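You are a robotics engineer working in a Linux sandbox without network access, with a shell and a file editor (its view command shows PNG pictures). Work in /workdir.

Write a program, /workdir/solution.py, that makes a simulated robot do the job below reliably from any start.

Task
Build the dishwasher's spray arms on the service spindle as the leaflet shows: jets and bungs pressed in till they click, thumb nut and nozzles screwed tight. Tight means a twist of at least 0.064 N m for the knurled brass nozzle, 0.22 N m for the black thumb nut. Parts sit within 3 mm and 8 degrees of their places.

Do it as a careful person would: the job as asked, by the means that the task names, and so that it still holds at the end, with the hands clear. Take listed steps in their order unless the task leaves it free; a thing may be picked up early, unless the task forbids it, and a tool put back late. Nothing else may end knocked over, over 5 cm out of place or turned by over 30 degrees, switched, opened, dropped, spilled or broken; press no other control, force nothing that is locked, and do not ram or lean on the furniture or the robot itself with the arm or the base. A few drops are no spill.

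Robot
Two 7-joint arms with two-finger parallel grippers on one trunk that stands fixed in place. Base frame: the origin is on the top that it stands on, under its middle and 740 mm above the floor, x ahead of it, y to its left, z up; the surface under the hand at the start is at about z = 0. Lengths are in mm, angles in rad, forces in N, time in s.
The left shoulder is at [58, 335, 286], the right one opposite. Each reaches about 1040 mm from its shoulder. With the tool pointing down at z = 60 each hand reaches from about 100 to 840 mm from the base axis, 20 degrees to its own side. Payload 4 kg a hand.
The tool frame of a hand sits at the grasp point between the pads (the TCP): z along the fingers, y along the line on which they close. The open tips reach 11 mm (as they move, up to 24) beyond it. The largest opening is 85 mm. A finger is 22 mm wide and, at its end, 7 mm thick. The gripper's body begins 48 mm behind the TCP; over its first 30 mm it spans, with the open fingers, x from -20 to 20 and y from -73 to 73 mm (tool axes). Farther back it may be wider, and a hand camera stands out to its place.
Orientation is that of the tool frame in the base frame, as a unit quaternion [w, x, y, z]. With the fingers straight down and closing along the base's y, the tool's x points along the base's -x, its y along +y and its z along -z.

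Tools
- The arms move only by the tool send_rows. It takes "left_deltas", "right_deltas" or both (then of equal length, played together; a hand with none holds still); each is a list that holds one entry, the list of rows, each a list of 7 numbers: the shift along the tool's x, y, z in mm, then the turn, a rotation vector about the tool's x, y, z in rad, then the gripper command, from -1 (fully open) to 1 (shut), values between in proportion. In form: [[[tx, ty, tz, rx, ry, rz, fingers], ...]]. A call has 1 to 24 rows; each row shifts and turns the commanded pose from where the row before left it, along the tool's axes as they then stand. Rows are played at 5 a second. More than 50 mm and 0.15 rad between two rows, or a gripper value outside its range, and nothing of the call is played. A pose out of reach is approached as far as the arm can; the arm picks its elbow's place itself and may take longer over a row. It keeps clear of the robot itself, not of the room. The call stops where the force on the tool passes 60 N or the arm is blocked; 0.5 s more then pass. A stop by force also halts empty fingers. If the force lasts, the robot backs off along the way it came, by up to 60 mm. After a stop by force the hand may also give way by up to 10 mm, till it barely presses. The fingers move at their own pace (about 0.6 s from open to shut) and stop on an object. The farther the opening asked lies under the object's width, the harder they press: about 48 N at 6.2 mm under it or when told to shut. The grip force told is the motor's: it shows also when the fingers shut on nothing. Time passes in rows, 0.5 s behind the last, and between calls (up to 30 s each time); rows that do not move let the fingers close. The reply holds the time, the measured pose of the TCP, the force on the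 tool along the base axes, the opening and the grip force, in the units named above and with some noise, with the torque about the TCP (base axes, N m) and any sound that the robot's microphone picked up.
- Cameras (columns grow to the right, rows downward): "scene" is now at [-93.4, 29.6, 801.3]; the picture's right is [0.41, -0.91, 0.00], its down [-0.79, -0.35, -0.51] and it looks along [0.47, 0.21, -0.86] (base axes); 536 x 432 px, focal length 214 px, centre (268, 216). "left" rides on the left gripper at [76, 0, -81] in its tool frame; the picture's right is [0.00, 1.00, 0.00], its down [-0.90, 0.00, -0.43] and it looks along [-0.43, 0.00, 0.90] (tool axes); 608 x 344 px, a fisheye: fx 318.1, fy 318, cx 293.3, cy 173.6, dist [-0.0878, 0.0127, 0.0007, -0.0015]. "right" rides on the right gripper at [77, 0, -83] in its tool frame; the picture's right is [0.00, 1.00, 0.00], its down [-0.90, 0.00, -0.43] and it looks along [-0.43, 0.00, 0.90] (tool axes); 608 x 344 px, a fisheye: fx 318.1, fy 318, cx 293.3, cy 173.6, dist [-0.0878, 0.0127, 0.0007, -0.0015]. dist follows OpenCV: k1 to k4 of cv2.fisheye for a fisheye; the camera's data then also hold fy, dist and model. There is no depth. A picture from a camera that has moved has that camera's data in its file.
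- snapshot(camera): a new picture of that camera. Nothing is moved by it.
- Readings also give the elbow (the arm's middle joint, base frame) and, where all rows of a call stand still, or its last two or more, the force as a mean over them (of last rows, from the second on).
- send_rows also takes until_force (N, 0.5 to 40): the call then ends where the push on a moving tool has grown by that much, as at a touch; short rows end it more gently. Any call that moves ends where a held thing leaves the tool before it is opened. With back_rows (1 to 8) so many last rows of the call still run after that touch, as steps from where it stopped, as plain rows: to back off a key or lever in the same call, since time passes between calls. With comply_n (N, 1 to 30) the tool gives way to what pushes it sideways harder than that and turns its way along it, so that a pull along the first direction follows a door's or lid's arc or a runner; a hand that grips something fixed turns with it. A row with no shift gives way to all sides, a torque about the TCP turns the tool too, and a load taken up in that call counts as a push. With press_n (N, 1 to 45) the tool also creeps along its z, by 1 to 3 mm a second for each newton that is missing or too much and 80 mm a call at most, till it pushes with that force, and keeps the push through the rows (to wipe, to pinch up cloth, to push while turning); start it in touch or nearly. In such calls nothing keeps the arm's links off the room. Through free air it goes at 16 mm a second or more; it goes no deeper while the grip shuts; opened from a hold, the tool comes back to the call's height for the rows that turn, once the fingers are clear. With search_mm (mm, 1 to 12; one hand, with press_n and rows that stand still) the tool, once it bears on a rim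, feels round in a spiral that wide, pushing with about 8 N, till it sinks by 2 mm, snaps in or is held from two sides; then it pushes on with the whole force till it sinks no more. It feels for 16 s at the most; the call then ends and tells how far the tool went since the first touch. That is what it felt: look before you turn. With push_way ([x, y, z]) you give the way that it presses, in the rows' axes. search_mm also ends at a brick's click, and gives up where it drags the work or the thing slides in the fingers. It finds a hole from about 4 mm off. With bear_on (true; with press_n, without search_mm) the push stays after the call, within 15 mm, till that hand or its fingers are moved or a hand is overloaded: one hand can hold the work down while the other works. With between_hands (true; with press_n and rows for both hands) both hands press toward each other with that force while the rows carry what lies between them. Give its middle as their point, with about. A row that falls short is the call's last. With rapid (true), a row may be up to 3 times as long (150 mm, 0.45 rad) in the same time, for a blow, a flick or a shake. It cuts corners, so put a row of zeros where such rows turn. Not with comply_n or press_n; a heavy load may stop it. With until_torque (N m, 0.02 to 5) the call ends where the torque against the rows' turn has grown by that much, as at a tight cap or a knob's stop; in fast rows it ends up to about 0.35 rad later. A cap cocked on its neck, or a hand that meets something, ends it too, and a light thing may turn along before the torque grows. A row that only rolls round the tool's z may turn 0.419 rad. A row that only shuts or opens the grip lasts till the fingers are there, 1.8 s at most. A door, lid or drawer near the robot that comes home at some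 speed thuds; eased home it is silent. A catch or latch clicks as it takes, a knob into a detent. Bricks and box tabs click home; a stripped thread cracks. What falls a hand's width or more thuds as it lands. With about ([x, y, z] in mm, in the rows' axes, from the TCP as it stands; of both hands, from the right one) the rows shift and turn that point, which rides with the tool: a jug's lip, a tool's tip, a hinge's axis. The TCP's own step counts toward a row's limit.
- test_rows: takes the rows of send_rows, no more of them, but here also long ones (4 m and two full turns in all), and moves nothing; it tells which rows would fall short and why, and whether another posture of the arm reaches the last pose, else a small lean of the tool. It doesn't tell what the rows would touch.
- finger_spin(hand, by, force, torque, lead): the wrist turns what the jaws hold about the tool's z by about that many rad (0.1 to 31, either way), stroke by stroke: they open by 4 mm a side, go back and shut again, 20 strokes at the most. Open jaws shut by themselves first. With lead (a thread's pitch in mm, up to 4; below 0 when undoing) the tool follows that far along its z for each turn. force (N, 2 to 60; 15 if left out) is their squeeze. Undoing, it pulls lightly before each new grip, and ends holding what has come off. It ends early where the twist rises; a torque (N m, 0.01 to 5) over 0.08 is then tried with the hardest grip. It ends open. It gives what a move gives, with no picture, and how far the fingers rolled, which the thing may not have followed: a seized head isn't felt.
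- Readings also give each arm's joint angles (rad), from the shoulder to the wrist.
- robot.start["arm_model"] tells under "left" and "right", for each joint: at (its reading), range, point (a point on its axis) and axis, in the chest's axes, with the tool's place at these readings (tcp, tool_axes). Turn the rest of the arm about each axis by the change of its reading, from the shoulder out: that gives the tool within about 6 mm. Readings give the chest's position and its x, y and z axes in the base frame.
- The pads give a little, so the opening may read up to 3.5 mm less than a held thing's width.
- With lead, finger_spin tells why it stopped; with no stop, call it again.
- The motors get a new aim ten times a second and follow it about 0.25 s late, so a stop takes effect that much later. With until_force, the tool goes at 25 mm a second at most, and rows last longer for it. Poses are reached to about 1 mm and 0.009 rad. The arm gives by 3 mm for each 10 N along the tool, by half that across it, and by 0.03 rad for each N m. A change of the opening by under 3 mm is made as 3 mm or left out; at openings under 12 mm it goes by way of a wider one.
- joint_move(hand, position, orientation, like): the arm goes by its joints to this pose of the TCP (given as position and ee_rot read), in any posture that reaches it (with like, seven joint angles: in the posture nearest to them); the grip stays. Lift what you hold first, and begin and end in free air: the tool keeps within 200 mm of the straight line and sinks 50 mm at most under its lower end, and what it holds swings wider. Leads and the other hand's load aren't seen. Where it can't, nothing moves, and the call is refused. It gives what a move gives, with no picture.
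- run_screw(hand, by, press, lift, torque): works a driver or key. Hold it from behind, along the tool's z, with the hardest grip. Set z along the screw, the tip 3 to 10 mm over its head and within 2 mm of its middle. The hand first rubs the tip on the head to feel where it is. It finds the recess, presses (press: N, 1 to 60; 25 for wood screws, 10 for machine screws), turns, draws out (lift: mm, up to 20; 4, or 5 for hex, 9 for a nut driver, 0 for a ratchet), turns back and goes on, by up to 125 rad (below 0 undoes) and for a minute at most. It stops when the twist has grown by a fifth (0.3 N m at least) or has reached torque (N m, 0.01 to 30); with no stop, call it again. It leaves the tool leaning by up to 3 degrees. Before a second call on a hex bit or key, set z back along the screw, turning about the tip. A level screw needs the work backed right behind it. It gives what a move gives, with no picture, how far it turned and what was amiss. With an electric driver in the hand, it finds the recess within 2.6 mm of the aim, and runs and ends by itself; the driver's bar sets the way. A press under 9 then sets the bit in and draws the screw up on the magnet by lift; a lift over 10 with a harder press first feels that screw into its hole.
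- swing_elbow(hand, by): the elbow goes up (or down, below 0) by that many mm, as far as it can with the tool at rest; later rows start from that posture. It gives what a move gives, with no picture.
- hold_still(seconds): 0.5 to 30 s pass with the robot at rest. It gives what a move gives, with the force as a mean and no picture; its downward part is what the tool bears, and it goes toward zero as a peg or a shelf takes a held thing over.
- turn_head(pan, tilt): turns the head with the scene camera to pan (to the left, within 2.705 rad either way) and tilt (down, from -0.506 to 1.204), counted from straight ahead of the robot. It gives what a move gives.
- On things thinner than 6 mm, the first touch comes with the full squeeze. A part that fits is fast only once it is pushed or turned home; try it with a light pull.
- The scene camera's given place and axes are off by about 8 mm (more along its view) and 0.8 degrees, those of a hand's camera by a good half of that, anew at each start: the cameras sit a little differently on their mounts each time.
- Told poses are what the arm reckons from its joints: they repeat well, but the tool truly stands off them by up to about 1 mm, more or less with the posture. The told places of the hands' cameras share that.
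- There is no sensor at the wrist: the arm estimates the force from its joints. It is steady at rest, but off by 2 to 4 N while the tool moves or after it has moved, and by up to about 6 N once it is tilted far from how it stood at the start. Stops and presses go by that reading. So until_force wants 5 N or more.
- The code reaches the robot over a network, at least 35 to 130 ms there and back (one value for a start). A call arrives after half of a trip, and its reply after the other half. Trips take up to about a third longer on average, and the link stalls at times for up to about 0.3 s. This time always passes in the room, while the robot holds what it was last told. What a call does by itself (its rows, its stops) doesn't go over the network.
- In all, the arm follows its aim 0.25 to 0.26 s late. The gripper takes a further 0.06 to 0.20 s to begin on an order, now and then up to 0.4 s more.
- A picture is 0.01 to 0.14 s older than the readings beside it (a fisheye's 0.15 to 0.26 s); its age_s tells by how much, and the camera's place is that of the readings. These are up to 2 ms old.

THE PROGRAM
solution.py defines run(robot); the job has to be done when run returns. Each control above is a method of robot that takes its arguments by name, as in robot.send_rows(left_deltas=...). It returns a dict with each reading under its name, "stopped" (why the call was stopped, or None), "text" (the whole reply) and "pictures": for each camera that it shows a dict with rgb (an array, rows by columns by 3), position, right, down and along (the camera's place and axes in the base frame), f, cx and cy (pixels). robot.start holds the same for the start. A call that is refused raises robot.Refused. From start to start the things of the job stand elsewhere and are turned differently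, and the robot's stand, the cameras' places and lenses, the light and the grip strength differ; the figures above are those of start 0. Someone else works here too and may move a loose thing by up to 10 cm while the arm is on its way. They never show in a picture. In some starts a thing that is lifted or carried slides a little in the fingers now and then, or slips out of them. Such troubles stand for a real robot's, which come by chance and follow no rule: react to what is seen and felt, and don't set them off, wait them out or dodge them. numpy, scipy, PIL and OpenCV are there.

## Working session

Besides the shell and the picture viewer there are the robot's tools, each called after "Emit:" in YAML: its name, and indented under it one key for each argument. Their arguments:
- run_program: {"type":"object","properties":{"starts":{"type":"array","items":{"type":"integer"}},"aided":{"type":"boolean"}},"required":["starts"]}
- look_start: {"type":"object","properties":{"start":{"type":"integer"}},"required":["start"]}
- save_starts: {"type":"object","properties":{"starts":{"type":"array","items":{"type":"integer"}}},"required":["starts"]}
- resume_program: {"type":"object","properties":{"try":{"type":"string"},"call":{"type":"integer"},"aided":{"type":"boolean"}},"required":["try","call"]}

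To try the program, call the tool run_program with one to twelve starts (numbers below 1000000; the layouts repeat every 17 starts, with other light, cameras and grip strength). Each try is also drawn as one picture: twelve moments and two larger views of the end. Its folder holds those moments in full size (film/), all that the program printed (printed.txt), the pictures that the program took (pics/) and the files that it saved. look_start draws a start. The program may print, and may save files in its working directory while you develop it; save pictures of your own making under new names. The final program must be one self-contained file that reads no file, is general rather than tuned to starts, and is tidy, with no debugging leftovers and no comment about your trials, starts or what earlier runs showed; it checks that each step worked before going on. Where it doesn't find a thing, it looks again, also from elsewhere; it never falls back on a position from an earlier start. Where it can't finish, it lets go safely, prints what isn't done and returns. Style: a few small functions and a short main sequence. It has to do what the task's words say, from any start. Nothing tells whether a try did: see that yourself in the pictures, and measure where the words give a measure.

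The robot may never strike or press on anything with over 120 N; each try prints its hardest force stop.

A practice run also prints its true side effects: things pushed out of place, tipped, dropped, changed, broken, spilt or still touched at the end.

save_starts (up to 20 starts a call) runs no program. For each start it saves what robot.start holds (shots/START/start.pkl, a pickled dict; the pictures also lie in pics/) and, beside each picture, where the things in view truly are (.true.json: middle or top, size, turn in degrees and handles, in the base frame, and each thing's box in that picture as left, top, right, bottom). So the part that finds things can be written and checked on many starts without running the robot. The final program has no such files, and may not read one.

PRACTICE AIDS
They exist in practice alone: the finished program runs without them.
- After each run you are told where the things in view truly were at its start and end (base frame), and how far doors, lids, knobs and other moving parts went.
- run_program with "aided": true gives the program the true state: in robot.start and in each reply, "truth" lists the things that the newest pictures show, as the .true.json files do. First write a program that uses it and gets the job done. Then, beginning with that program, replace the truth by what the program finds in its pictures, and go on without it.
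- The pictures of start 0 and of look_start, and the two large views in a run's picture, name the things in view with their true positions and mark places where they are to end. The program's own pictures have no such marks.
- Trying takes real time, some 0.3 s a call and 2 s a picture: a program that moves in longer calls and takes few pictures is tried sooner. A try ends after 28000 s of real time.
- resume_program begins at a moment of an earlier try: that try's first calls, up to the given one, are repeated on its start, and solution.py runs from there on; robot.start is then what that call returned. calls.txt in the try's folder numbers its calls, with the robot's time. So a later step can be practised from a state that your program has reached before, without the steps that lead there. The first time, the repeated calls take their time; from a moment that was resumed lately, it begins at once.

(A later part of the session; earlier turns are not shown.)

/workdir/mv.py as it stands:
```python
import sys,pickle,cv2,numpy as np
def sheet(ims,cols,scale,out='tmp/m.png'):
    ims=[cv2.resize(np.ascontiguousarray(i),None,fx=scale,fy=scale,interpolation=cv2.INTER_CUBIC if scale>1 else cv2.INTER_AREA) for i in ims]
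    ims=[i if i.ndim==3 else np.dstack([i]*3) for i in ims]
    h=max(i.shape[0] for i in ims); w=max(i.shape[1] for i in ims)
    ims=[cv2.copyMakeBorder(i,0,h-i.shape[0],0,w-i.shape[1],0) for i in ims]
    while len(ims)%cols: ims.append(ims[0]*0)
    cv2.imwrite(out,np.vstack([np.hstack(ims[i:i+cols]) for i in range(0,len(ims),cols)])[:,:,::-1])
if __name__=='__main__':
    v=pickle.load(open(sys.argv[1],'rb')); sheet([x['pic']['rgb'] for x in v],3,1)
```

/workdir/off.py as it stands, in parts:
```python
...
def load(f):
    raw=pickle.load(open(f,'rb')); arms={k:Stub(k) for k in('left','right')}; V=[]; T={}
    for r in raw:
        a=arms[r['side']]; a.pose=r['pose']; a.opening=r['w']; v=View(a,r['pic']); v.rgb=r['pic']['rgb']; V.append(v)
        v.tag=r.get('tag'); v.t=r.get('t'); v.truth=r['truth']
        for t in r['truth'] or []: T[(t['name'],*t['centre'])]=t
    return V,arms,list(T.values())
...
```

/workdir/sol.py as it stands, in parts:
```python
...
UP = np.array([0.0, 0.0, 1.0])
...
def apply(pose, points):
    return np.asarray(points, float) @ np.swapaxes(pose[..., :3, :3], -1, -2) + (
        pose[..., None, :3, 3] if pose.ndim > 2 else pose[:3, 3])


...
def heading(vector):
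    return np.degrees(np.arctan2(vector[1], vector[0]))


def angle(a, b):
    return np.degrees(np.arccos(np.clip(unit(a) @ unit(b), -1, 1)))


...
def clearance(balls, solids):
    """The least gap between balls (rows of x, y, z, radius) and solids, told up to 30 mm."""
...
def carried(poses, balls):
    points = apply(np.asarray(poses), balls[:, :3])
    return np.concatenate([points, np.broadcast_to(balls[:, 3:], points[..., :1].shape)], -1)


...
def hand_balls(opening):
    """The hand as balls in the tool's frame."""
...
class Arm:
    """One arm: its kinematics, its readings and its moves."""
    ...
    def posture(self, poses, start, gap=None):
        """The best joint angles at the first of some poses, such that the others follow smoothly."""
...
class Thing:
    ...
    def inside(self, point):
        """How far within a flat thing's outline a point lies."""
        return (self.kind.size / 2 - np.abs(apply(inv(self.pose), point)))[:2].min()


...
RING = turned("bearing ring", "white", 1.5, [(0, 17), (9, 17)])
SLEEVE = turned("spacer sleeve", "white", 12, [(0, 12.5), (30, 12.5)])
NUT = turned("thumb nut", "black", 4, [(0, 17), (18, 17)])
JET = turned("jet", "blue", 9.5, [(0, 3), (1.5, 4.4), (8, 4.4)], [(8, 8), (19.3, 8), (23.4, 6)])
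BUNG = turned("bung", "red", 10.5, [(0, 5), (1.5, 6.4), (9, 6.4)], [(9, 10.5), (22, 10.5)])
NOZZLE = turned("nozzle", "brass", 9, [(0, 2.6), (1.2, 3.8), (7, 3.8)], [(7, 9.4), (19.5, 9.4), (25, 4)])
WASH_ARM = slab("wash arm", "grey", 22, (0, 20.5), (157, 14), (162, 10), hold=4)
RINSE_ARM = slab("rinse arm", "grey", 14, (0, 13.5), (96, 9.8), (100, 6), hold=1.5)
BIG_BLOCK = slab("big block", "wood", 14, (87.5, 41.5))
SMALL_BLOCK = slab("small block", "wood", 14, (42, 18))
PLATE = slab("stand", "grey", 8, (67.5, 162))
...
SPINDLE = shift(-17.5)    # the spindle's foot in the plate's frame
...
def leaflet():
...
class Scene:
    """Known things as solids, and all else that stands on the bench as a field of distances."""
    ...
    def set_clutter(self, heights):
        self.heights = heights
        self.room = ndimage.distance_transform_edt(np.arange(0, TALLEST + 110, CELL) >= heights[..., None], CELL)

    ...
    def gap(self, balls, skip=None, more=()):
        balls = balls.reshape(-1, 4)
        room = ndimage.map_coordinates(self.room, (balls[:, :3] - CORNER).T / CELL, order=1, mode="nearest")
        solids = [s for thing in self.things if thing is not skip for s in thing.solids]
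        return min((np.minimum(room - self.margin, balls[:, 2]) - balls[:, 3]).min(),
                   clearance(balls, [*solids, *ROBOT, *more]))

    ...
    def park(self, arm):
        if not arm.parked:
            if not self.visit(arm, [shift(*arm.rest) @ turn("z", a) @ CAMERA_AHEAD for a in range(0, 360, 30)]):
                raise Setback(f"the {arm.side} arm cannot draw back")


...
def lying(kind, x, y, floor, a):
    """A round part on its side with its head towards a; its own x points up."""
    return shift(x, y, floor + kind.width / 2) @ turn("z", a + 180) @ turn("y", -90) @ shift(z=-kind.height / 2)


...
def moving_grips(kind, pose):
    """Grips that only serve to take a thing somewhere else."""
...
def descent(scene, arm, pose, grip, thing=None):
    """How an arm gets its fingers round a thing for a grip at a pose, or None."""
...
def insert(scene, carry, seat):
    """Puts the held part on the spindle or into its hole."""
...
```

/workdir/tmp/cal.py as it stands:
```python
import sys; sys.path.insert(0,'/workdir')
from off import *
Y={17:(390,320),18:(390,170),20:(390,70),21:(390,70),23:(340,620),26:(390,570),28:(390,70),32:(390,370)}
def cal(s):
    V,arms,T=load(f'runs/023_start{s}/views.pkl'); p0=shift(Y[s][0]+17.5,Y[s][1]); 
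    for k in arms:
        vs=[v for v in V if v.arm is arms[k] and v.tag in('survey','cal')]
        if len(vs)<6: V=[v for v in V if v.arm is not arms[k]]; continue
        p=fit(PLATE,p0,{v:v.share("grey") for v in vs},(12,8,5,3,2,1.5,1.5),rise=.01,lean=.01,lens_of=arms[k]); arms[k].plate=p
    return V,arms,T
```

```bash
cd /workdir; cat src/h_steps.py; cat dev.py mk.sh build.sh lg.sh; cat tmp/mc.py tmp/r2.py
```

```text
# ---------------------------------------------------------------- handling

def come_over(scene, way, height):
    """Brings the hand to a height above the end of a descent."""
    scene.use(way.arm)
    scene.travel(way.arm, way.top, way.joints)
    if not way.arm.load:
        way.arm.asked = way.opening
    if not way.arm.glide(shift(*way.aside + UP * height) @ way.pose, 25):
        raise Setback("something is in the hand's way")


def rise(arm):
    """Takes the hand up into free air, the way that it came."""
    if arm.aside.any():
        aside, arm.aside = arm.aside, np.zeros(3)
        arm.nudge(aside + UP * 2, 5)
    tips = apply(arm.pose, UP * reach(arm.opening))[2]
    if tips < TRAVEL - 5:
        arm.nudge(UP * 12, 6)
        arm.nudge(UP * max(TRAVEL - tips - 12, 0), 25)


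def reach_round(arm, pose, aside):
    """Brings the open fingers round a thing; tells whether they got there."""
    if arm.lower(shift(*aside) @ pose) > 3:
        return False
    if arm.reply["stopped"]:
        arm.nudge(UP)
    if aside.any():
        arm.aside = aside
        arm.glide(pose, 4, until_force=8)
    return np.linalg.norm((arm.pose - pose)[:3, 3]) < 5


def take(scene, carry):
    way, thing = carry.take, carry.thing
    arm = way.arm
    come_over(scene, way, HOVER)
    pose = close_look(scene, arm, thing) @ way.pose
    if np.linalg.norm((pose - way.pose)[:3, 3]) > 6:
        raise Setback(f"the {thing.kind.name} has shifted")
    thing.views, thing.sure, thing.gone = (), False, True
    arm.glide(shift(*way.aside + UP * (thing.kind.height + 6)) @ pose, 15)
    if not reach_round(arm, pose, way.aside):
        raise Setback(f"the fingers do not get round the {thing.kind.name}")
    arm.fingers(0)
    if not 0.8 * thing.kind.width < arm.opening < carry.grip.width + 3:
        arm.fingers(way.opening)
        raise Setback(f"the fingers missed the {thing.kind.name}")
    arm.load, arm.grip, arm.held, arm.origin = thing, carry.grip.pose, arm.opening, way
    thing.gone = False
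    rise(arm)


def let_go(arm, opening):
    arm.unload()
    arm.fingers(opening)
    rise(arm)


def put_down(scene, leave):
    """Leaves the held thing on the bench."""
    arm, thing = leave.arm, leave.arm.load
    come_over(scene, leave, 18)
    pose = shift(*leave.aside) @ leave.pose
    arm.lower(shift(z=-1) @ pose)
    let_go(arm, leave.opening)
    thing.pose = pose @ inv(arm.grip)


def feel_in(arm):
    """Feels for the hole that the held part bears beside; tells whether it went in."""
    return "sank" in (arm.press(12, search_mm=7)["stopped"] or "")


def wiggle(arm):
    """Turns a spray arm to and fro on the spindle; tells whether it dropped between the stand's cheeks."""
    pivot, height = apply(inv(arm.grip), [0, 0, 0]), arm.pose[2, 3]
    for degrees in (1, -2, 3.5, -5):
        rows = [[0, 0, 0, *np.radians(degrees) / 8 * arm.pose[2, :3]]] * 8
        arm.press(6, rows, about=pivot.tolist())
        if height - arm.pose[2, 3] > 3:
            return True
    return False


def work_down(arm, seat, goal, depth):
    """Lowers the held part to a goal so deep below the rim, feeling its way wherever it catches."""
    above, limit = arm.lower(shift(z=-2) @ goal) - 2, min(depth - 4, 5)
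    while above > limit:
        found = feel_in(arm) or (not seat.kind.round and 5 < arm.pose[2, 3] - goal[2, 3] < 18 and wiggle(arm))
        before, above = above, arm.lower(shift(z=goal[2, 3] - 2 - arm.pose[2, 3]) @ arm.pose) - 2
        limit = min(depth - (0 if found else 3), 5)
        if above > max(limit, before - 5):
            raise Setback(f"the {seat.kind.name} does not go down")


def insert(scene, carry, seat):
    """Puts the held part on the spindle or into its hole."""
    arm, depth = carry.leave.arm, seat.rim - seat.lowest(carry.grip)
    come_over(scene, carry.leave, depth + 10)
    if (seat.x or seat.y) and seat.slides < 2 and has_slid(arm):
        seat.slides += 1
        raise Setback(f"the {seat.kind.name} has slid in the fingers")
    seat.clicks, seat.turned = scene.clicks, 0
    work_down(arm, seat, carry.leave.pose, depth)
    seat.part, seat.part.loose = arm.load, False
    let_go(arm, carry.leave.opening)
    seat.part.pose = seat.pose(scene.stand, seat.rest)


def descent_on(scene, seat, grips, sweep=0):
    """The best descent on a seated part; with sweep, the hand needs room to turn by so much either way."""
    ways = [descent(scene, arm, alias @ grip.pose, grip, seat.part)
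            for arm, grip, alias in product(scene.ready, grips, aliases(seat.kind, seat.part.pose))]
    for way in filter(None, ways):
        way.cost += 0.7 * way.arm.parked
        swept = [way.pose @ turn("z", a) for a in np.linspace(-sweep, sweep, sweep // 8)]
        if sweep:
            way.cost += max(4 - scene.gap(carried(swept, hand_balls(round(way.opening))), seat.part), 0)
    if not any(ways):
        raise Setback(f"no hand gets at the {seat.kind.name}")
    return cheapest(ways)


def press_home(scene, seat):
    """Presses on a part's head with shut fingers till it clicks."""
    way = descent_on(scene, seat, [Grip(pinch(0, 0, PAD, seat.kind.height), 0)])
    arm = way.arm
    come_over(scene, way, 10)
    if abs(arm.lower(shift(z=-6) @ way.pose) - 5.5) > 4.5 and scene.clicks == seat.clicks:
        raise Misplaced(f"the {seat.kind.name} does not stand in its hole")
    for force in (25, 35, 45):
        if scene.clicks == seat.clicks or force == 25:
            arm.press(force, np.zeros((8, 6)))
    if scene.clicks == seat.clicks:
        arm.nudge(-UP * 3, 0.5)
    rise(arm)
    if scene.clicks == seat.clicks:
        raise Setback(f"the {seat.kind.name} does not click")


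def screw_tight(scene, seat):
    """Turns a part down its thread till the twist rises."""
    kind = seat.kind
    way = descent_on(scene, seat, [Grip(pinch(kind.width, 0, PAD, kind.hold), kind.width)], 180)
    arm, whole = way.arm, 2 * np.pi * (seat.rest - seat.home) / seat.lead
    come_over(scene, way, kind.height + 4)
    if arm.lower(way.pose) > 3:
        raise Misplaced(f"the {kind.name} stands askew")
    arm.fingers(0)
    if abs(arm.opening - kind.width) > 3:
        arm.fingers(way.opening)
        raise Misplaced(f"the {kind.name} is not on its thread")
    tight, limit = False, seat.turned + 1.4 * whole
    for _ in range(8):
        if not tight and seat.turned < limit:
            reply = arm.do("finger_spin", hand=arm.side, by=25, force=15, lead=seat.lead, torque=seat.twist)
            seat.turned += reply["fingers rolled"]
            tight = "twist" in (reply["stopped"] or "") and reply["fingers rolled"] < 2
    arm.fingers(way.opening)
    rise(arm)
    if not tight or seat.turned < 0.7 * whole:
        raise Setback(f"the {kind.name} does not screw tight")


# ---------------------------------------------------------------- the job

def move_aside(scene, things, seat):
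    """Takes one of some things to the free bench, if need be from closer and closer to the clutter."""
    for margin, thing in product((CELL / 2, 0, -CELL / 2, -CELL), things):
        scene.margin = margin
        carry = plan_moving(scene, thing, seat)
        scene.margin = CELL / 2
        if carry:
            take(scene, carry)
            return put_down(scene, carry.leave)
    for thing in things:
        thing.gone = True
    raise Setback(f"no hand gets at the {seat.kind.name}")


def empty_hands(scene):
    """Lifts the hands into free air, and puts back what they hold."""
    for arm in scene.arms:
        rise(arm)
        if arm.load:
            thing = arm.load
            put_down(scene, arm.origin)
            thing.gone = True


def recover(scene):
    """Gets the hands empty and finds again what has gone astray."""
    empty_hands(scene)
    scene.lost += [thing for thing in scene.things if thing.gone]
    scene.things = [thing for thing in scene.things if not thing.gone]
    while scene.lost:
        seek(scene, scene.lost[0].kind, scene.lost[0].middle)
        scene.lost.pop(0)


def persist(scene, seat, step):
    """Does a step, and after a setback tries it again."""
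    for left in range(9, -1, -1):
        try:
            recover(scene)
            return step(scene, seat)
        except Setback as setback:
            if isinstance(setback, Misplaced):
                seat.part.gone, seat.part = True, None
            note(scene, setback)
            if not left:
                raise


def clear_stand(scene, seat):
    """Moves the parts of a kind off the stand, before the spray arms cover them."""
    for thing in list(scene.things):
        if thing.loose and thing.kind is seat.kind and scene.stand.inside(thing.middle) > 0:
            move_aside(scene, [thing], seat)


def fit_part(scene, seat):
    for _ in range(3):
        if seat.part is None:
            things = [thing for thing in scene.things if thing.loose and thing.kind is seat.kind]
            carry = plan_building(scene, seat, things)
            if carry:
                take(scene, carry)
                insert(scene, carry, seat)
            else:
                move_aside(scene, things, seat)
    if seat.part is None:
        raise Setback(f"the {seat.kind.name} cannot be brought to its place")
    if seat.home < seat.rest:
        (screw_tight if seat.lead else press_home)(scene, seat)
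    seat.part.pose = seat.pose(scene.stand, seat.home)


def note(scene, text):
    pass


def withdraw(scene):
    """Lets go of all and draws the hands back."""
    with suppress(Setback):
        empty_hands(scene)
    for arm in scene.arms:
        with suppress(Setback):
            if arm.load:
                arm.lower(shift(z=-arm.pose[2, 3]) @ arm.pose)
                let_go(arm, arm.opening + 14)
            scene.park(arm)


def run(robot):
    scene, todo = Scene([Arm(robot, "left"), Arm(robot, "right")]), leaflet()
    try:
        survey(scene)
        for seat in {seat.kind: seat for seat in todo}.values():
            persist(scene, seat, clear_stand)
        while todo:
            persist(scene, todo[0], fit_part)
            todo.pop(0)
    except Setback as setback:
        print(f"Stopped, as {setback}. Not done:", ", ".join(seat.kind.name for seat in todo))
    withdraw(scene)


# ======== development tail (logging only) ========
import pickle as _pk, traceback as _tb
np.set_printoptions(precision=1, suppress=True, linewidth=170)
_L = open('log.txt', 'w', buffering=1); _S = dict(t=0, n=0, views=[], truth=None)
def _log(*a): print('%7.1f' % _S['t'], *a, file=_L)
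def note(sc, text):
    _log('!! SETBACK', text); print('%.0f setback: %s' % (_S['t'], text))
    _pk.dump(dict(things=[(t.kind.name, t.pose, t.loose) for t in sc.things], H=sc.heights, joints=[a.joints for a in sc.arms], ready=[a.side for a in sc.ready]), open('scene%d.pkl' % _S['t'], 'wb'))
class _Proxy:
    def __init__(s, r): s._r = r; s.start = r.start; s.Refused = r.Refused
    def __getattr__(s, name):
        def call(**k):
            _S['n'] += 1
            try: o = getattr(s._r, name)(**k)
            except s.Refused as e: _log('   #%d' % _S['n'], name, 'REFUSED', e); raise
            _S['t'] = o.get('time', _S['t'])
            if name == 'snapshot': _S['truth'] = o.get('truth'); _S['pic'] = o['pictures'][k['camera']]; return o
            side = k.get('hand') or ('left' if 'left_deltas' in k else 'right')
            ex = ' | '.join(l for l in o['text'].split('\n') if not l.startswith(('left_', 'right_', 'chest', 'head', 'time')) and 'joints allow' not in l)
            ex = ex.replace("the force on the tool changed by as much as was asked; the commanded pose now lies on the row's line, as far along as the tool got", 'FORCE')
            opts = {a: (np.round(b, 2).tolist() if not isinstance(b, str) else b) for a, b in k.items() if a not in ('hand', 'left_deltas', 'right_deltas', 'position', 'orientation', 'like', 'push_way')}
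            _log('   #%d' % _S['n'], name[:5], side[0], opts or '', np.array(o[side + '_position']), 'F', np.array(o[side + '_force']), 'w', o[side + '_opening'], ex[:330])
            return o
        return call
def _true(kind, near):
    c = [t for t in _S['truth'] or [] if kind.name in t['name'] and 'leaf' not in t['name']]
    if not c: return ''
    t = min(c, key=lambda t: np.linalg.norm(np.array(t['centre']) - near))
    return 'TRUE err %s tilt %d yaw %d' % (near - t['centre'], t['tilt'], t['yaw'])
def _th(t): return '%s %s tilt %.0f hd %.1f' % (t.kind.name, t.middle, angle(t.pose[:3, 2], UP), heading(-t.pose[:3, 2] if t.kind.round else t.pose[:3, 0]))
def _wrap(name, before=None, after=None):
    f = globals()[name]
    def g(*a, **k):
        if before: _log(name, before(*a, **k))
        t = time.process_time(); r = f(*a, **k)
        if after: _log(name, '->', after(r, *a, **k), '(%.1fs)' % (time.process_time() - t))
        return r
    globals()[name] = g
def _carry(c, *a): return c and '%s by %s tilt %.0f/%.0f grip %.1f cost %.1f/%.1f spare %.0f/%.0f to %s' % (_th(c.thing), c.take.arm.side, angle(c.take.pose[:3, 2], -UP), angle(c.leave.pose[:3, 2], -UP), c.grip.cost, c.take.cost, c.leave.cost, c.take.opening - c.grip.width, c.leave.opening - c.grip.width, c.leave.pose[:3, 3])
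def _keep(v, arm):
    _S['views'].append(dict(side=arm.side, pic=dict(_S['pic']), pose=arm.pose, w=arm.opening, truth=_S['truth'], lens=arm.lens, time=_S['t'], n=_S['n'])); return 'view %d' % (len(_S['views']) - 1)
_wrap('look', after=_keep)
_wrap('plan_building', after=_carry); _wrap('plan_moving', after=_carry)
_wrap('survey', after=lambda r, sc: '\n' + '\n'.join('      ' + _th(t) for t in sc.things) + '\n' + str([(a.side, a.lens[:3, 3]) for a in sc.ready]))
_wrap('seek', lambda sc, k, near: (k.name, near), lambda r, sc, k, near: _th(sc.things[-1]) + ' ' + _true(k, sc.things[-1].middle))
_wrap('close_look', after=lambda r, sc, arm, t: '%s moved %s %s' % (_th(t), t.middle - apply(inv(r), t.middle), _true(t.kind, t.middle)))
_wrap('insert', lambda sc, c, s: (s.kind.name, s.x, s.y, c.leave.pose[:3, 3]))
for _n in ('press_home', 'screw_tight', 'fit_part'): _wrap(_n, lambda sc, s: (s.kind.name, s.x, s.y))
_wrap('put_down', lambda sc, l: l.pose[:3, 3]); _wrap('wiggle', lambda *a: ''); _wrap('take', lambda sc, c: c.take.pose[:3, 3])
def _peek(arm, what):
    if _AIDED and arm.load:
        look(arm); _log('   in hand', what, _true(arm.load.kind, apply(arm.pose @ inv(arm.grip), arm.load.kind.middle)))
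_come = come_over
def come_over(scene, way, height): _come(scene, way, height); _peek(way.arm, 'before descent')
_run = run
def run(robot):
    global _AIDED
    _AIDED = 'truth' in robot.start
    try: _run(_Proxy(robot))
    except Exception: _log(_tb.format_exc()); raise
    finally: _pk.dump(_S['views'], open('views.pkl', 'wb')); print('time %.0f, cpu %.0f' % (_S['t'], time.process_time()))
sh /workdir/build.sh; cat /workdir/sol.py /workdir/dev.py > /workdir/solution.py; python3 -m pyflakes /workdir/sol.py 2>/dev/null; python3 -c "import ast;ast.parse(open('/workdir/solution.py').read())"
cat /workdir/src/[a-z]_*.py > /workdir/sol.py
#!/bin/sh
# lg.sh run from to : compact log between two times
awk -v a=$2 -v b=$3 '$1+0>=a && $1+0<=b' runs/$1/log.txt | grep -v 'look -> view' | sed -e 's/send_ //' -e "s/{'until_force': 8}/uf/" -e 's/stopped in row [0-9]* ([a-z]* hand)://' -e 's/  */ /g' -e 's/\[ /[/g' | cut -c1-${4:-230}
# can dropped parts near the assembly be taken?
import sys; sys.path.insert(0,'/workdir'); sys.path.insert(0,'/workdir/tmp')
from off import *
from p1 import park,setq,R
K={k.name:k for k in(PLATE,BIG_BLOCK,SMALL_BLOCK,WASH_ARM,RINSE_ARM,JET,BUNG,NOZZLE,RING,SLEEVE,NUT)}
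th,H=pickle.load(open('tmp/s17b.pkl','rb'))
arms=[Arm(R,'left'),Arm(R,'right')]; sc=Scene(arms); sc.things=[Thing(K[n],p,l) for n,p,l in th if not l]; sc.stand=sc.things[0]; sc.set_clutter(H); sc.ready=arms
for a in arms: park(sc,a)
n=int(sys.argv[1]); seats=leaflet()
for s in seats[:n]: sc.things.append(Thing(s.kind,s.pose(sc.stand,s.home),False))
rng=np.random.default_rng(int(sys.argv[2])); k=seats[n].kind; ok=0; N=0
while N<int(sys.argv[3]):
    x,y,hd=rng.uniform(-65,100),rng.uniform(-175,175),rng.uniform(0,360); c=apply(sc.stand.pose@SPINDLE,[x,y,0]); d=sc.stand.inside(c)
    j=Thing(k,lying(k,c[0],c[1],8*(d>0),hd))
    if sc.gap(carried(shift(z=.3)@j.pose,k.balls))<0: continue
    sc.things.append(j); N+=1; t=time.time(); c=plan_moving(sc,j,seats[n]); ok+=bool(c)
    if not c: print('  no',round(x),round(y),round(hd),'%.0fs'%(time.time()-t))
    sc.things.pop()
print(k.name,ok,N)
import sys; sys.path.insert(0,'/workdir'); sys.path.insert(0,'/workdir/tmp')
from off import *
from p1 import park,setq,R
K={k.name:k for k in(PLATE,BIG_BLOCK,SMALL_BLOCK,WASH_ARM,RINSE_ARM,JET,BUNG,NOZZLE,RING,SLEEVE,NUT)}
th,H=pickle.load(open('tmp/s17b.pkl','rb'))
arms=[Arm(R,'left'),Arm(R,'right')]; sc=Scene(arms); sc.things=[Thing(K[n],p,l) for n,p,l in th if n!='jet']; sc.stand=sc.things[0]; sc.set_clutter(H); sc.ready=arms
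for a in arms: park(sc,a)
for x,y,hd in((576.1,476.9,-10.8),(545,400,85),(545,300,0),(545,300,180),(548,200,45)):
  j=Thing(JET,lying(JET,x,y,0,hd)); sc.things.append(j); sc.set_clutter(H*~covered(j))
  for m in (4,0,-4,-8):
    sc.margin=m; t=time.time(); c=plan_moving(sc,j,leaflet()[7])
    print(x,y,hd,m,c and (c.take.arm.side,c.take.pose[:3,3]-j.middle,c.take.pose[:3,2],c.take.pose[:3,1],c.grip.width,c.take.opening,c.take.cost),time.time()-t)
    if c: break
  sc.things.pop()
```

```bash
cd /workdir; cat tmp/p1.py | head -30; cat > tmp/mc2.py <<'E'
import sys; sys.path.insert(0,'/workdir'); sys.path.insert(0,'/workdir/tmp')
from off import *
import sol
from p1 import park,setq,R
from collections import Counter
K={k.name:k for k in(PLATE,BIG_BLOCK,SMALL_BLOCK,WASH_ARM,RINSE_ARM,JET,BUNG,NOZZLE,RING,SLEEVE,NUT)}
th,H=pickle.load(open('tmp/s17b.pkl','rb'))
arms=[Arm(R,'left'),Arm(R,'right')]; sc=Scene(arms); sc.things=[Thing(K[n],p,l) for n,p,l in th if not l]; sc.stand=sc.things[0]; sc.set_clutter(H); sc.ready=arms
for a in arms: park(sc,a)
print(sc.stand.pose[:3,3], heading(sc.stand.pose[:3,0]))
n=int(sys.argv[1]); seats=leaflet()
for s in seats[:n]: sc.things.append(Thing(s.kind,s.pose(sc.stand,s.home),False))
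k=seats[n].kind
for x,y,hd in eval(sys.argv[2]):
    c=apply(sc.stand.pose@SPINDLE,[x,y,0]); d=sc.stand.inside(c)
    j=Thing(k,lying(k,c[0],c[1],8*(d>0),hd)); sc.things.append(j)
    C=Counter()
    for g in moving_grips(k,j.pose):
        pose=j.pose@g.pose; tilt=round(angle(pose[:3,2],-UP))
        if tilt<39: continue
        hand=hand_balls(round(g.width+7)); B=carried(pose,hand)
        fl=(B[:,2]-B[:,3]).min(); so=clearance(B,[s for t in sc.things if t is not j for s in t.solids]); al=sc.gap(B,j)
        why='floor' if fl<0.2 else 'solid' if so<0.2 else 'clutter' if al<0.2 else None
        if not why:
            why='ok' if any(descent(sc,a,pose,g,j) for a in arms) else 'posture' if not any(np.isfinite(a.posture([pose],a.joints)[1]) for a in arms) else 'way'
        C[tilt,why]+=1
    print(x,y,hd,sorted(C.items())); sc.things.pop()
E
python3 tmp/mc2.py 7 "[(-14,-81,0),(-14,-81,90),(-17,30,45),(2,-106,0),(33,-57,30),(-38,-44,90)]"
```

```text
# offline planner test on surveyed layouts
import sys; sys.path.insert(0,'/workdir'); sys.path.insert(0,'/workdir/tmp')
from cal import *
class R: start=pickle.load(open('shots/0/start.pkl','rb'))
def mk(s):
    f=f'tmp/scene{s}.pkl'
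    if not os.path.exists(f):
        V,arms,T=cal(s); S=[v for v in V if v.tag in('survey','cal')]
        st=Thing(PLATE,arms['left'].plate,False); things=[st]
        for k,n in((BIG_BLOCK,1),(SMALL_BLOCK,1),(WASH_ARM,1),(RINSE_ARM,1),(JET,6),(BUNG,2),(NOZZLE,2),(RING,1),(SLEEVE,1),(NUT,1)):
            fo=detect(k,n,S,things,lambda x,y:abs(y-st.pose[1,3])<520 and x<620)
            for th in fo: th.loose=k.colour!='wood'
            things+=fo
        pickle.dump(([(t.kind.name,t.pose,t.loose) for t in things],clutter(S,things)),open(f,'wb'))
    th,H=pickle.load(open(f,'rb')); K={k.name:k for k in(PLATE,BIG_BLOCK,SMALL_BLOCK,WASH_ARM,RINSE_ARM,JET,BUNG,NOZZLE,RING,SLEEVE,NUT)}
    arms=[Arm(R,'left'),Arm(R,'right')]; sc=Scene(arms); sc.things=[Thing(K[n],p,l) for n,p,l in th]; sc.stand=sc.things[0]; sc.set_clutter(H)
    sc.ready=arms if sc.stand.middle[1]<400 else arms[:1]
    for a in arms: park(sc,a)
    return sc
def park(sc,a):
    best=min((a.posture([shift(*a.rest)@turn('z',t)@CAMERA_AHEAD],a.joints) for t in range(0,360,30)),key=lambda x:x[1]); setq(a,best[0])
def setq(a,q): a.joints=q; a.pose=a.forward(q)[2][0]
def go(sc,d):
    for o in sc.arms:
        if o is not d.arm: park(sc,o)
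    try: n=len(sc.route(d.arm,d.joints))
    except Setback: n='NOROUTE'
    setq(d.arm,d.joints); return n
def do(sc,c,tag,t):
    a=c.take.arm; n1=go(sc,c.take); a.load,a.grip=c.thing,c.grip.pose; n2=go(sc,c.leave); a.load=None
[406.6 320.2   0. ] 0.0
-14 -81 0 [((40, 'solid'), 48), ((55, 'floor'), 24), ((55, 'solid'), 24), ((68, 'floor'), 24), ((68, 'solid'), 24), ((78, 'floor'), 48)]
-14 -81 90 [((40, 'solid'), 48), ((55, 'floor'), 24), ((55, 'solid'), 24), ((68, 'floor'), 24), ((68, 'solid'), 23), ((68, 'way'), 1), ((78, 'floor'), 48)]
-17 30 45 [((40, 'solid'), 48), ((55, 'floor'), 24), ((55, 'solid'), 24), ((68, 'floor'), 24), ((68, 'solid'), 24), ((78, 'floor'), 48)]
2 -106 0 [((40, 'solid'), 48), ((55, 'floor'), 24), ((55, 'solid'), 24), ((68, 'floor'), 24), ((68, 'solid'), 24), ((78, 'floor'), 48)]
33 -57 30 [((40, 'solid'), 48), ((55, 'clutter'), 1), ((55, 'floor'), 24), ((55, 'solid'), 23), ((68, 'clutter'), 2), ((68, 'floor'), 24), ((68, 'solid'), 22), ((78, 'floor'), 48)]
-38 -44 90 [((40, 'solid'), 38), ((40, 'way'), 10), ((55, 'clutter'), 2), ((55, 'floor'), 24), ((55, 'ok'), 1), ((55, 'posture'), 1), ((55, 'solid'), 18), ((55, 'way'), 2), ((68, 'clutter'), 3), ((68, 'floor'), 24), ((68, 'posture'), 1), ((68, 'solid'), 17), ((68, 'way'), 3), ((78, 'floor'), 48)]
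```

```bash
cd /workdir; sh mk.sh
```

```text
(no output)
```

Emit:
run_program:
  starts: [36,39,41,42,43,44,45,49]

```text
start 36: the program ran to its end; ended at 1424 s after 511 calls; force stops 0; side effects: none; picture: runs/026_start36/film.png
truly, at the start (base frame, mm): bearing ring middle [512.0, -237.0, 5.0], turned 132.0 degrees; grey wash arm middle [198.0, 127.0, 11.0], turned -127.0 degrees; spacer sleeve middle [117.0, -223.0, 15.0], turned 91.0 degrees; steel rinse arm middle [329.0, -236.0, 7.0], turned 57.0 degrees; blue jet middle [405.0, 156.0, 16.0], turned 179.0 degrees; blue jet middle [350.0, 247.0, 8.0], turned -7.0 degrees; blue jet middle [489.0, 320.0, 8.0], turned -126.0 degrees; blue jet middle [283.0, 417.0, 8.0], turned 119.0 degrees; blue jet middle [422.0, 109.0, 16.0], turned 30.0 degrees; blue jet middle [520.0, 277.0, 8.0], turned 174.0 degrees; red bung middle [179.0, 382.0, 11.0], turned -91.0 degrees; red bung middle [200.0, 325.0, 11.0], turned -154.0 degrees; knurled brass nozzle middle [298.0, -80.0, 10.0], turned 161.0 degrees; knurled brass nozzle middle [522.0, 180.0, 10.0], turned 109.0 degrees; black thumb nut middle [238.0, -59.0, 9.0], turned -175.0 degrees; spray arm leaflet middle [656.0, 60.0, 133.0], turned -92.0 degrees
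truly, at the end (base frame, mm): grey wash arm middle [390.0, 70.0, 48.0], turned 90.0 degrees; spacer sleeve middle [390.0, 70.0, 74.0], turned 88.0 degrees; steel rinse arm middle [390.0, 70.0, 96.0], turned 0.0 degrees; blue jet middle [390.0, -10.0, 63.0], turned -102.0 degrees; blue jet middle [390.0, 183.0, 63.0], turned 70.0 degrees; blue jet middle [390.0, 25.0, 63.0], turned -109.0 degrees; blue jet middle [390.0, -43.0, 63.0], turned -128.0 degrees; red bung middle [389.0, -76.0, 61.0], turned -85.0 degrees; red bung middle [390.0, 216.0, 61.0], turned -156.0 degrees; knurled brass nozzle middle [307.0, 69.0, 109.0], turned -67.0 degrees; knurled brass nozzle middle [473.0, 70.0, 109.0], turned 71.0 degrees; black thumb nut middle [390.0, 70.0, 112.0], turned -143.0 degrees; small blue beaker rack middle [312.0, -720.0, 57.0], turned -90.0 degrees; long divider middle [335.0, -522.0, 36.0], turned 0.0 degrees; orange beaker middle [262.0, -925.0, 40.0], turned 0.0 degrees; orange beaker middle [350.0, -925.0, 40.0], turned 0.0 degrees
141 setback: the jet is no longer there
412 setback: the jet has shifted
1024 setback: the nozzle lies otherwise
1037 setback: the nozzle lies otherwise
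1228 setback: the nozzle slipped
time 1424, cpu 64

start 39: the program ran to its end; ended at 1976 s after 937 calls; force stops 0; side effects: wa jet4 on the floor; picture: runs/026_start39/film.png
truly, at the start (base frame, mm): bearing ring middle [199.0, -173.0, 5.0], turned -158.0 degrees; grey wash arm middle [148.0, 63.0, 11.0], turned 96.0 degrees; spacer sleeve middle [236.0, 67.0, 15.0], turned -51.0 degrees; steel rinse arm middle [382.0, -291.0, 7.0], turned 108.0 degrees; blue jet middle [510.0, 277.0, 8.0], turned -61.0 degrees; blue jet middle [323.0, 154.0, 8.0], turned -101.0 degrees; blue jet middle [300.0, -38.0, 8.0], turned -48.0 degrees; blue jet middle [172.0, 271.0, 8.0], turned 151.0 degrees; blue jet middle [259.0, 249.0, 8.0], turned 93.0 degrees; blue jet middle [326.0, 222.0, 8.0], turned 50.0 degrees; red bung middle [493.0, 342.0, 11.0], turned -35.0 degrees; red bung middle [253.0, 422.0, 11.0], turned 88.0 degrees; knurled brass nozzle middle [484.0, -214.0, 10.0], turned -146.0 degrees; knurled brass nozzle middle [332.0, -134.0, 10.0], turned -52.0 degrees; black thumb nut middle [205.0, -256.0, 9.0], turned -137.0 degrees; short divider middle [335.0, -418.0, 36.0], turned 0.0 degrees
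truly, at the end (base frame, mm): grey wash arm middle [390.0, 70.0, 48.0], turned 90.0 degrees; spacer sleeve middle [236.0, 67.0, 15.0], turned -51.0 degrees; steel rinse arm middle [382.0, -291.0, 7.0], turned 108.0 degrees; blue jet middle [510.0, 277.0, 8.0], turned -61.0 degrees; blue jet middle [323.0, 154.0, 8.0], turned -101.0 degrees; blue jet middle [172.0, 271.0, 8.0], turned 151.0 degrees; blue jet middle [326.0, 222.0, 8.0], turned 50.0 degrees; red bung middle [493.0, 342.0, 11.0], turned -35.0 degrees; red bung middle [253.0, 422.0, 11.0], turned 88.0 degrees; knurled brass nozzle middle [484.0, -214.0, 10.0], turned -146.0 degrees; knurled brass nozzle middle [332.0, -134.0, 10.0], turned -52.0 degrees; black thumb nut middle [215.0, -306.0, 9.0], turned -138.0 degrees; small blue beaker rack middle [312.0, -720.0, 57.0], turned -90.0 degrees; long divider middle [335.0, -522.0, 36.0], turned 0.0 degrees; orange beaker middle [262.0, -925.0, 40.0], turned 0.0 degrees; orange beaker middle [350.0, -925.0, 40.0], turned 0.0 degrees
121 setback: no free way for the right arm
259 setback: the jet slipped
453 setback: a jet is not to be found
642 setback: a jet is not to be found
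832 setback: a jet is not to be found
1020 setback: a jet is not to be found
1211 setback: a jet is not to be found
1399 setback: a jet is not to be found
1589 setback: a jet is not to be found
1779 setback: a jet is not to be found
1971 setback: a jet is not to be found
Stopped, as a jet is not to be found. Not done: jet, jet, jet, jet, jet, bung, bung, spacer sleeve, rinse arm, thumb nut, nozzle, nozzle
time 1976, cpu 46

start 41: the program ran to its end; ended at 1384 s after 552 calls; force stops 0; side effects: none; picture: runs/026_start41/film.png
truly, at the start (base frame, mm): bearing ring middle [194.0, -336.0, 5.0], turned -109.0 degrees; grey wash arm middle [197.0, 0.0, 11.0], turned -84.0 degrees; spacer sleeve middle [290.0, -277.0, 15.0], turned 153.0 degrees; steel rinse arm middle [495.0, -336.0, 7.0], turned 30.0 degrees; blue jet middle [185.0, 249.0, 8.0], turned -117.0 degrees; blue jet middle [133.0, 264.0, 8.0], turned 96.0 degrees; blue jet middle [447.0, 365.0, 8.0], turned -74.0 degrees; blue jet middle [349.0, -16.0, 16.0], turned 28.0 degrees; blue jet middle [305.0, 49.0, 16.0], turned 143.0 degrees; blue jet middle [459.0, 54.0, 8.0], turned 15.0 degrees; red bung middle [78.0, 128.0, 11.0], turned 38.0 degrees; red bung middle [524.0, 277.0, 11.0], turned 164.0 degrees; knurled brass nozzle middle [99.0, -164.0, 10.0], turned 36.0 degrees; knurled brass nozzle middle [348.0, 50.0, 18.0], turned -7.0 degrees; black thumb nut middle [217.0, -235.0, 9.0], turned 73.0 degrees; spray arm leaflet middle [612.0, 9.0, 133.0], turned -90.0 degrees
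truly, at the end (base frame, mm): grey wash arm middle [340.0, 20.0, 48.0], turned -90.0 degrees; steel rinse arm middle [340.0, 20.0, 96.0], turned 180.0 degrees; red bung middle [341.0, 166.0, 61.0], turned -20.0 degrees; red bung middle [339.0, -126.0, 61.0], turned 56.0 degrees; knurled brass nozzle middle [99.0, -164.0, 10.0], turned 36.0 degrees; black thumb nut middle [340.0, 20.0, 112.0], turned -168.0 degrees; small blue beaker rack middle [262.0, -770.0, 57.0], turned -90.0 degrees; long divider middle [285.0, -572.0, 36.0], turned 0.0 degrees; short divider middle [285.0, -520.0, 36.0], turned 0.0 degrees; short divider middle [285.0, -468.0, 36.0], turned 0.0 degrees; hold-down grid middle [425.0, -770.0, 14.0], turned -90.0 degrees; red locking cap middle [435.0, -590.0, 10.0], turned 0.0 degrees; orange beaker middle [212.0, -975.0, 40.0], turned 0.0 degrees; orange beaker middle [300.0, -975.0, 40.0], turned 0.0 degrees; red locking cap middle [435.0, -530.0, 10.0], turned 0.0 degrees; orange beaker middle [388.0, -975.0, 40.0], turned 0.0 degrees
118 setback: the fingers missed the jet
547 setback: the jet has shifted
734 setback: the bung does not click
1120 setback: the nozzle has shifted
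1126 setback: the nozzle lies otherwise
1178 setback: the nozzle does not go down
1362 setback: the nozzle lies otherwise
1365 setback: no free way for the left arm
1365 setback: no free way for the left arm
1365 setback: no free way for the left arm
1365 setback: no free way for the left arm
1365 setback: no free way for the left arm
1365 setback: no free way for the left arm
1365 setback: no free way for the left arm
1365 setback: no free way for the left arm
1365 setback: no free way for the left arm
Stopped, as no free way for the left arm. Not done: nozzle
time 1384, cpu 80

start 42: the program ran to its end; ended at 1529 s after 562 calls; force stops 0; side effects: none; picture: runs/026_start42/film.png
truly, at the start (base frame, mm): bearing ring middle [330.0, -247.0, 5.0], turned -77.0 degrees; grey wash arm middle [255.0, -30.0, 11.0], turned -90.0 degrees; spacer sleeve middle [462.0, -308.0, 15.0], turned 178.0 degrees; steel rinse arm middle [228.0, -395.0, 7.0], turned -138.0 degrees; blue jet middle [169.0, 44.0, 8.0], turned 169.0 degrees; blue jet middle [511.0, 98.0, 8.0], turned 136.0 degrees; blue jet middle [293.0, 369.0, 8.0], turned 64.0 degrees; blue jet middle [472.0, 43.0, 16.0], turned -38.0 degrees; blue jet middle [256.0, 170.0, 8.0], turned -155.0 degrees; blue jet middle [304.0, 106.0, 8.0], turned -73.0 degrees; red bung middle [69.0, 133.0, 11.0], turned 54.0 degrees; red bung middle [95.0, 48.0, 11.0], turned 26.0 degrees; knurled brass nozzle middle [340.0, -62.0, 17.0], turned 71.0 degrees; knurled brass nozzle middle [167.0, -85.0, 10.0], turned 141.0 degrees; black thumb nut middle [509.0, -83.0, 9.0], turned 128.0 degrees; spray arm leaflet middle [656.0, -33.0, 133.0], turned -90.0 degrees
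truly, at the end (base frame, mm): grey wash arm middle [390.0, -30.0, 48.0], turned -90.0 degrees; spacer sleeve middle [390.0, -30.0, 74.0], turned -130.0 degrees; steel rinse arm middle [390.0, -30.0, 96.0], turned -180.0 degrees; blue jet middle [390.0, -75.0, 63.0], turned -51.0 degrees; blue jet middle [389.0, -143.0, 63.0], turned -70.0 degrees; blue jet middle [390.0, -110.0, 63.0], turned -39.0 degrees; blue jet middle [391.0, 83.0, 63.0], turned 62.0 degrees; blue jet middle [390.0, 50.0, 63.0], turned 149.0 degrees; red bung middle [391.0, 116.0, 61.0], turned 30.0 degrees; red bung middle [389.0, -176.0, 61.0], turned 109.0 degrees; knurled brass nozzle middle [307.0, -30.0, 109.0], turned 50.0 degrees; knurled brass nozzle middle [473.0, -30.0, 109.0], turned 64.0 degrees; black thumb nut middle [390.0, -30.0, 112.0], turned 136.0 degrees; long divider middle [335.0, -622.0, 36.0], turned 0.0 degrees; short divider middle [335.0, -570.0, 36.0], turned 0.0 degrees; small blue beaker rack middle [312.0, -820.0, 57.0], turned -90.0 degrees
134 setback: the bearing ring is no longer there
194 setback: the wash arm slipped
841 setback: the rinse arm does not go down
time 1529, cpu 71

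start 43: the program ran to its end; ended at 1391 s after 507 calls; force stops 0; side effects: none; picture: runs/026_start43/film.png
truly, at the start (base frame, mm): bearing ring middle [297.0, 358.0, 5.0], turned -149.0 degrees; grey wash arm middle [161.0, 671.0, 11.0], turned -144.0 degrees; spacer sleeve middle [526.0, 332.0, 15.0], turned -143.0 degrees; steel rinse arm middle [400.0, 188.0, 7.0], turned 9.0 degrees; blue jet middle [505.0, 729.0, 8.0], turned -96.0 degrees; blue jet middle [194.0, 901.0, 8.0], turned 72.0 degrees; blue jet middle [385.0, 622.0, 16.0], turned 31.0 degrees; blue jet middle [514.0, 641.0, 8.0], turned -65.0 degrees; blue jet middle [578.0, 914.0, 8.0], turned 128.0 degrees; blue jet middle [429.0, 559.0, 16.0], turned 23.0 degrees; red bung middle [507.0, 574.0, 11.0], turned -150.0 degrees; red bung middle [507.0, 845.0, 11.0], turned 97.0 degrees; knurled brass nozzle middle [202.0, 452.0, 10.0], turned 146.0 degrees; knurled brass nozzle middle [430.0, 498.0, 18.0], turned -109.0 degrees; black thumb nut middle [269.0, 496.0, 9.0], turned -50.0 degrees; short divider middle [335.0, 82.0, 36.0], turned 0.0 degrees
truly, at the end (base frame, mm): grey wash arm middle [390.0, 570.0, 48.0], turned 90.0 degrees; spacer sleeve middle [390.0, 570.0, 74.0], turned -109.0 degrees; steel rinse arm middle [390.0, 570.0, 96.0], turned 0.0 degrees; blue jet middle [390.0, 490.0, 63.0], turned -39.0 degrees; blue jet middle [390.0, 615.0, 63.0], turned 97.0 degrees; blue jet middle [390.0, 650.0, 63.0], turned 134.0 degrees; blue jet middle [390.0, 457.0, 63.0], turned -38.0 degrees; blue jet middle [390.0, 525.0, 63.0], turned -20.0 degrees; red bung middle [390.0, 716.0, 61.0], turned 154.0 degrees; red bung middle [390.0, 424.0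, 61.0], turned -42.0 degrees; knurled brass nozzle middle [307.0, 570.0, 109.0], turned 128.0 degrees; knurled brass nozzle middle [473.0, 569.0, 109.0], turned 121.0 degrees; black thumb nut middle [390.0, 570.0, 112.0], turned -171.0 degrees; orange beaker middle [262.0, -513.0, 40.0], turned 0.0 degrees; orange beaker middle [350.0, -513.0, 40.0], turned 0.0 degrees; orange beaker middle [438.0, -513.0, 40.0], turned 0.0 degrees
267 setback: the jet has shifted
761 setback: the thumb nut does not go down
798 setback: the thumb nut is no longer there
time 1390, cpu 48

start 44: the program ran to its end; ended at 1625 s after 557 calls; force stops 0; side effects: none; picture: runs/026_start44/film.png
truly, at the start (base frame, mm): bearing ring middle [213.0, -276.0, 5.0], turned -83.0 degrees; grey wash arm middle [249.0, -30.0, 11.0], turned -91.0 degrees; spacer sleeve middle [424.0, -205.0, 15.0], turned -96.0 degrees; steel rinse arm middle [341.0, -326.0, 7.0], turned 88.0 degrees; blue jet middle [427.0, 22.0, 16.0], turned 5.0 degrees; blue jet middle [371.0, 71.0, 16.0], turned 74.0 degrees; blue jet middle [318.0, 145.0, 8.0], turned 94.0 degrees; blue jet middle [306.0, -15.0, 8.0], turned 84.0 degrees; blue jet middle [427.0, 91.0, 16.0], turned 27.0 degrees; blue jet middle [132.0, 199.0, 8.0], turned -103.0 degrees; red bung middle [190.0, -2.0, 11.0], turned 175.0 degrees; red bung middle [408.0, 365.0, 11.0], turned 77.0 degrees; knurled brass nozzle middle [191.0, -123.0, 10.0], turned 70.0 degrees; knurled brass nozzle middle [510.0, 82.0, 10.0], turned 102.0 degrees; black thumb nut middle [504.0, -44.0, 9.0], turned 8.0 degrees; spray arm leaflet middle [650.0, -28.0, 133.0], turned -93.0 degrees
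truly, at the end (base frame, mm): grey wash arm middle [390.0, -30.0, 48.0], turned -90.0 degrees; spacer sleeve middle [390.0, -30.0, 74.0], turned -51.0 degrees; steel rinse arm middle [390.0, -30.0, 96.0], turned -1.0 degrees; blue jet middle [390.0, -110.0, 63.0], turned -46.0 degrees; blue jet middle [390.0, -75.0, 63.0], turned -60.0 degrees; blue jet middle [390.0, -143.0, 63.0], turned -74.0 degrees; red bung middle [391.0, 116.0, 61.0], turned 175.0 degrees; red bung middle [389.0, -176.0, 61.0], turned -177.0 degrees; knurled brass nozzle middle [473.0, -30.0, 109.0], turned 130.0 degrees; knurled brass nozzle middle [307.0, -29.0, 109.0], turned -52.0 degrees; black thumb nut middle [390.0, -30.0, 112.0], turned -164.0 degrees; long divider middle [335.0, -622.0, 36.0], turned 0.0 degrees; short divider middle [335.0, -570.0, 36.0], turned 0.0 degrees; small blue beaker rack middle [312.0, -820.0, 57.0], turned -90.0 degrees; short divider middle [335.0, -518.0, 36.0], turned 0.0 degrees; red locking cap middle [485.0, -640.0, 10.0], turned 0.0 degrees
670 setback: the bung does not click
687 setback: the bung does not click
704 setback: the bung does not click
742 setback: the bung slipped
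1206 setback: the thumb nut does not screw tight
time 1625, cpu 60

start 45: the program ran to its end; ended at 1308 s after 475 calls; force stops 0; side effects: none; picture: runs/026_start45/film.png
truly, at the start (base frame, mm): bearing ring middle [273.0, -221.0, 5.0], turned 125.0 degrees; grey wash arm middle [216.0, 33.0, 11.0], turned 124.0 degrees; spacer sleeve middle [365.0, -152.0, 15.0], turned 20.0 degrees; steel rinse arm middle [488.0, -262.0, 7.0], turned -36.0 degrees; blue jet middle [195.0, 219.0, 8.0], turned -22.0 degrees; blue jet middle [241.0, 225.0, 8.0], turned -170.0 degrees; blue jet middle [464.0, 354.0, 8.0], turned -125.0 degrees; blue jet middle [309.0, 241.0, 8.0], turned -43.0 degrees; blue jet middle [422.0, 82.0, 16.0], turned -158.0 degrees; blue jet middle [383.0, -24.0, 16.0], turned 37.0 degrees; red bung middle [518.0, 196.0, 11.0], turned -175.0 degrees; red bung middle [513.0, 151.0, 11.0], turned 83.0 degrees; knurled brass nozzle middle [376.0, 118.0, 18.0], turned -22.0 degrees; knurled brass nozzle middle [195.0, -225.0, 10.0], turned 37.0 degrees; black thumb nut middle [517.0, 87.0, 9.0], turned 134.0 degrees; short divider middle [335.0, -418.0, 36.0], turned 0.0 degrees
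truly, at the end (base frame, mm): grey wash arm middle [390.0, 70.0, 48.0], turned 90.0 degrees; spacer sleeve middle [390.0, 70.0, 74.0], turned 27.0 degrees; steel rinse arm middle [390.0, 70.0, 96.0], turned 0.0 degrees; blue jet middle [391.0, -43.0, 63.0], turned -98.0 degrees; blue jet middle [390.0, 150.0, 63.0], turned 39.0 degrees; blue jet middle [390.0, 115.0, 63.0], turned 165.0 degrees; blue jet middle [389.0, 183.0, 63.0], turned -180.0 degrees; blue jet middle [390.0, 25.0, 63.0], turned -162.0 degrees; blue jet middle [390.0, -10.0, 63.0], turned -119.0 degrees; red bung middle [391.0, -76.0, 62.0], turned 89.0 degrees; red bung middle [389.0, 216.0, 61.0], turned 69.0 degrees; knurled brass nozzle middle [307.0, 70.0, 109.0], turned -19.0 degrees; black thumb nut middle [390.0, 70.0, 112.0], turned -62.0 degrees; small blue beaker rack middle [312.0, -720.0, 57.0], turned -90.0 degrees; long divider middle [335.0, -522.0, 36.0], turned 0.0 degrees; orange beaker middle [262.0, -925.0, 40.0], turned 0.0 degrees
563 setback: the jet has shifted
time 1308, cpu 62

start 49: the program ran to its end; ended at 109 s after 45 calls; force stops 0; side effects: none; picture: runs/026_start49/film.png
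truly, at the start (base frame, mm): bearing ring middle [244.0, 167.0, 5.0], turned 44.0 degrees; grey wash arm middle [255.0, 370.0, 11.0], turned -90.0 degrees; spacer sleeve middle [199.0, 242.0, 15.0], turned 70.0 degrees; steel rinse arm middle [479.0, -21.0, 7.0], turned 25.0 degrees; blue jet middle [183.0, 468.0, 8.0], turned -60.0 degrees; blue jet middle [437.0, 458.0, 16.0], turned 65.0 degrees; blue jet middle [452.0, 571.0, 8.0], turned 43.0 degrees; blue jet middle [148.0, 512.0, 8.0], turned 78.0 degrees; blue jet middle [540.0, 649.0, 8.0], turned -179.0 degrees; blue jet middle [334.0, 482.0, 10.0], turned -153.0 degrees; red bung middle [523.0, 398.0, 11.0], turned -29.0 degrees; red bung middle [171.0, 380.0, 11.0], turned 82.0 degrees; knurled brass nozzle middle [159.0, 288.0, 10.0], turned 38.0 degrees; knurled brass nozzle middle [506.0, 290.0, 10.0], turned -129.0 degrees; black thumb nut middle [372.0, 114.0, 9.0], turned 178.0 degrees; short divider middle [335.0, -118.0, 36.0], turned 0.0 degrees
truly, at the end (base frame, mm): bearing ring middle [244.0, 167.0, 5.0], turned 44.0 degrees; grey wash arm middle [255.0, 370.0, 11.0], turned -90.0 degrees; spacer sleeve middle [199.0, 242.0, 15.0], turned 70.0 degrees; steel rinse arm middle [479.0, -21.0, 7.0], turned 25.0 degrees; red bung middle [171.0, 380.0, 11.0], turned 82.0 degrees; knurled brass nozzle middle [506.0, 290.0, 10.0], turned -129.0 degrees; black thumb nut middle [372.0, 114.0, 9.0], turned 178.0 degrees; orange beaker middle [262.0, -713.0, 40.0], turned 0.0 degrees; orange beaker middle [262.0, -625.0, 40.0], turned 0.0 degrees; orange beaker middle [350.0, -713.0, 40.0], turned 0.0 degrees; orange beaker middle [350.0, -625.0, 40.0], turned 0.0 degrees; orange beaker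 middle [438.0, -713.0, 40.0], turned 0.0 degrees; orange beaker middle [438.0, -625.0, 40.0], turned 0.0 degrees; small blue beaker rack middle [312.0, -420.0, 57.0], turned -90.0 degrees
Stopped, as the stand is not to be seen. Not done: bearing ring, wash arm, jet, jet, jet, jet, jet, jet, bung, bung, spacer sleeve, rinse arm, thumb nut, nozzle, nozzle
time 109, cpu 3
```

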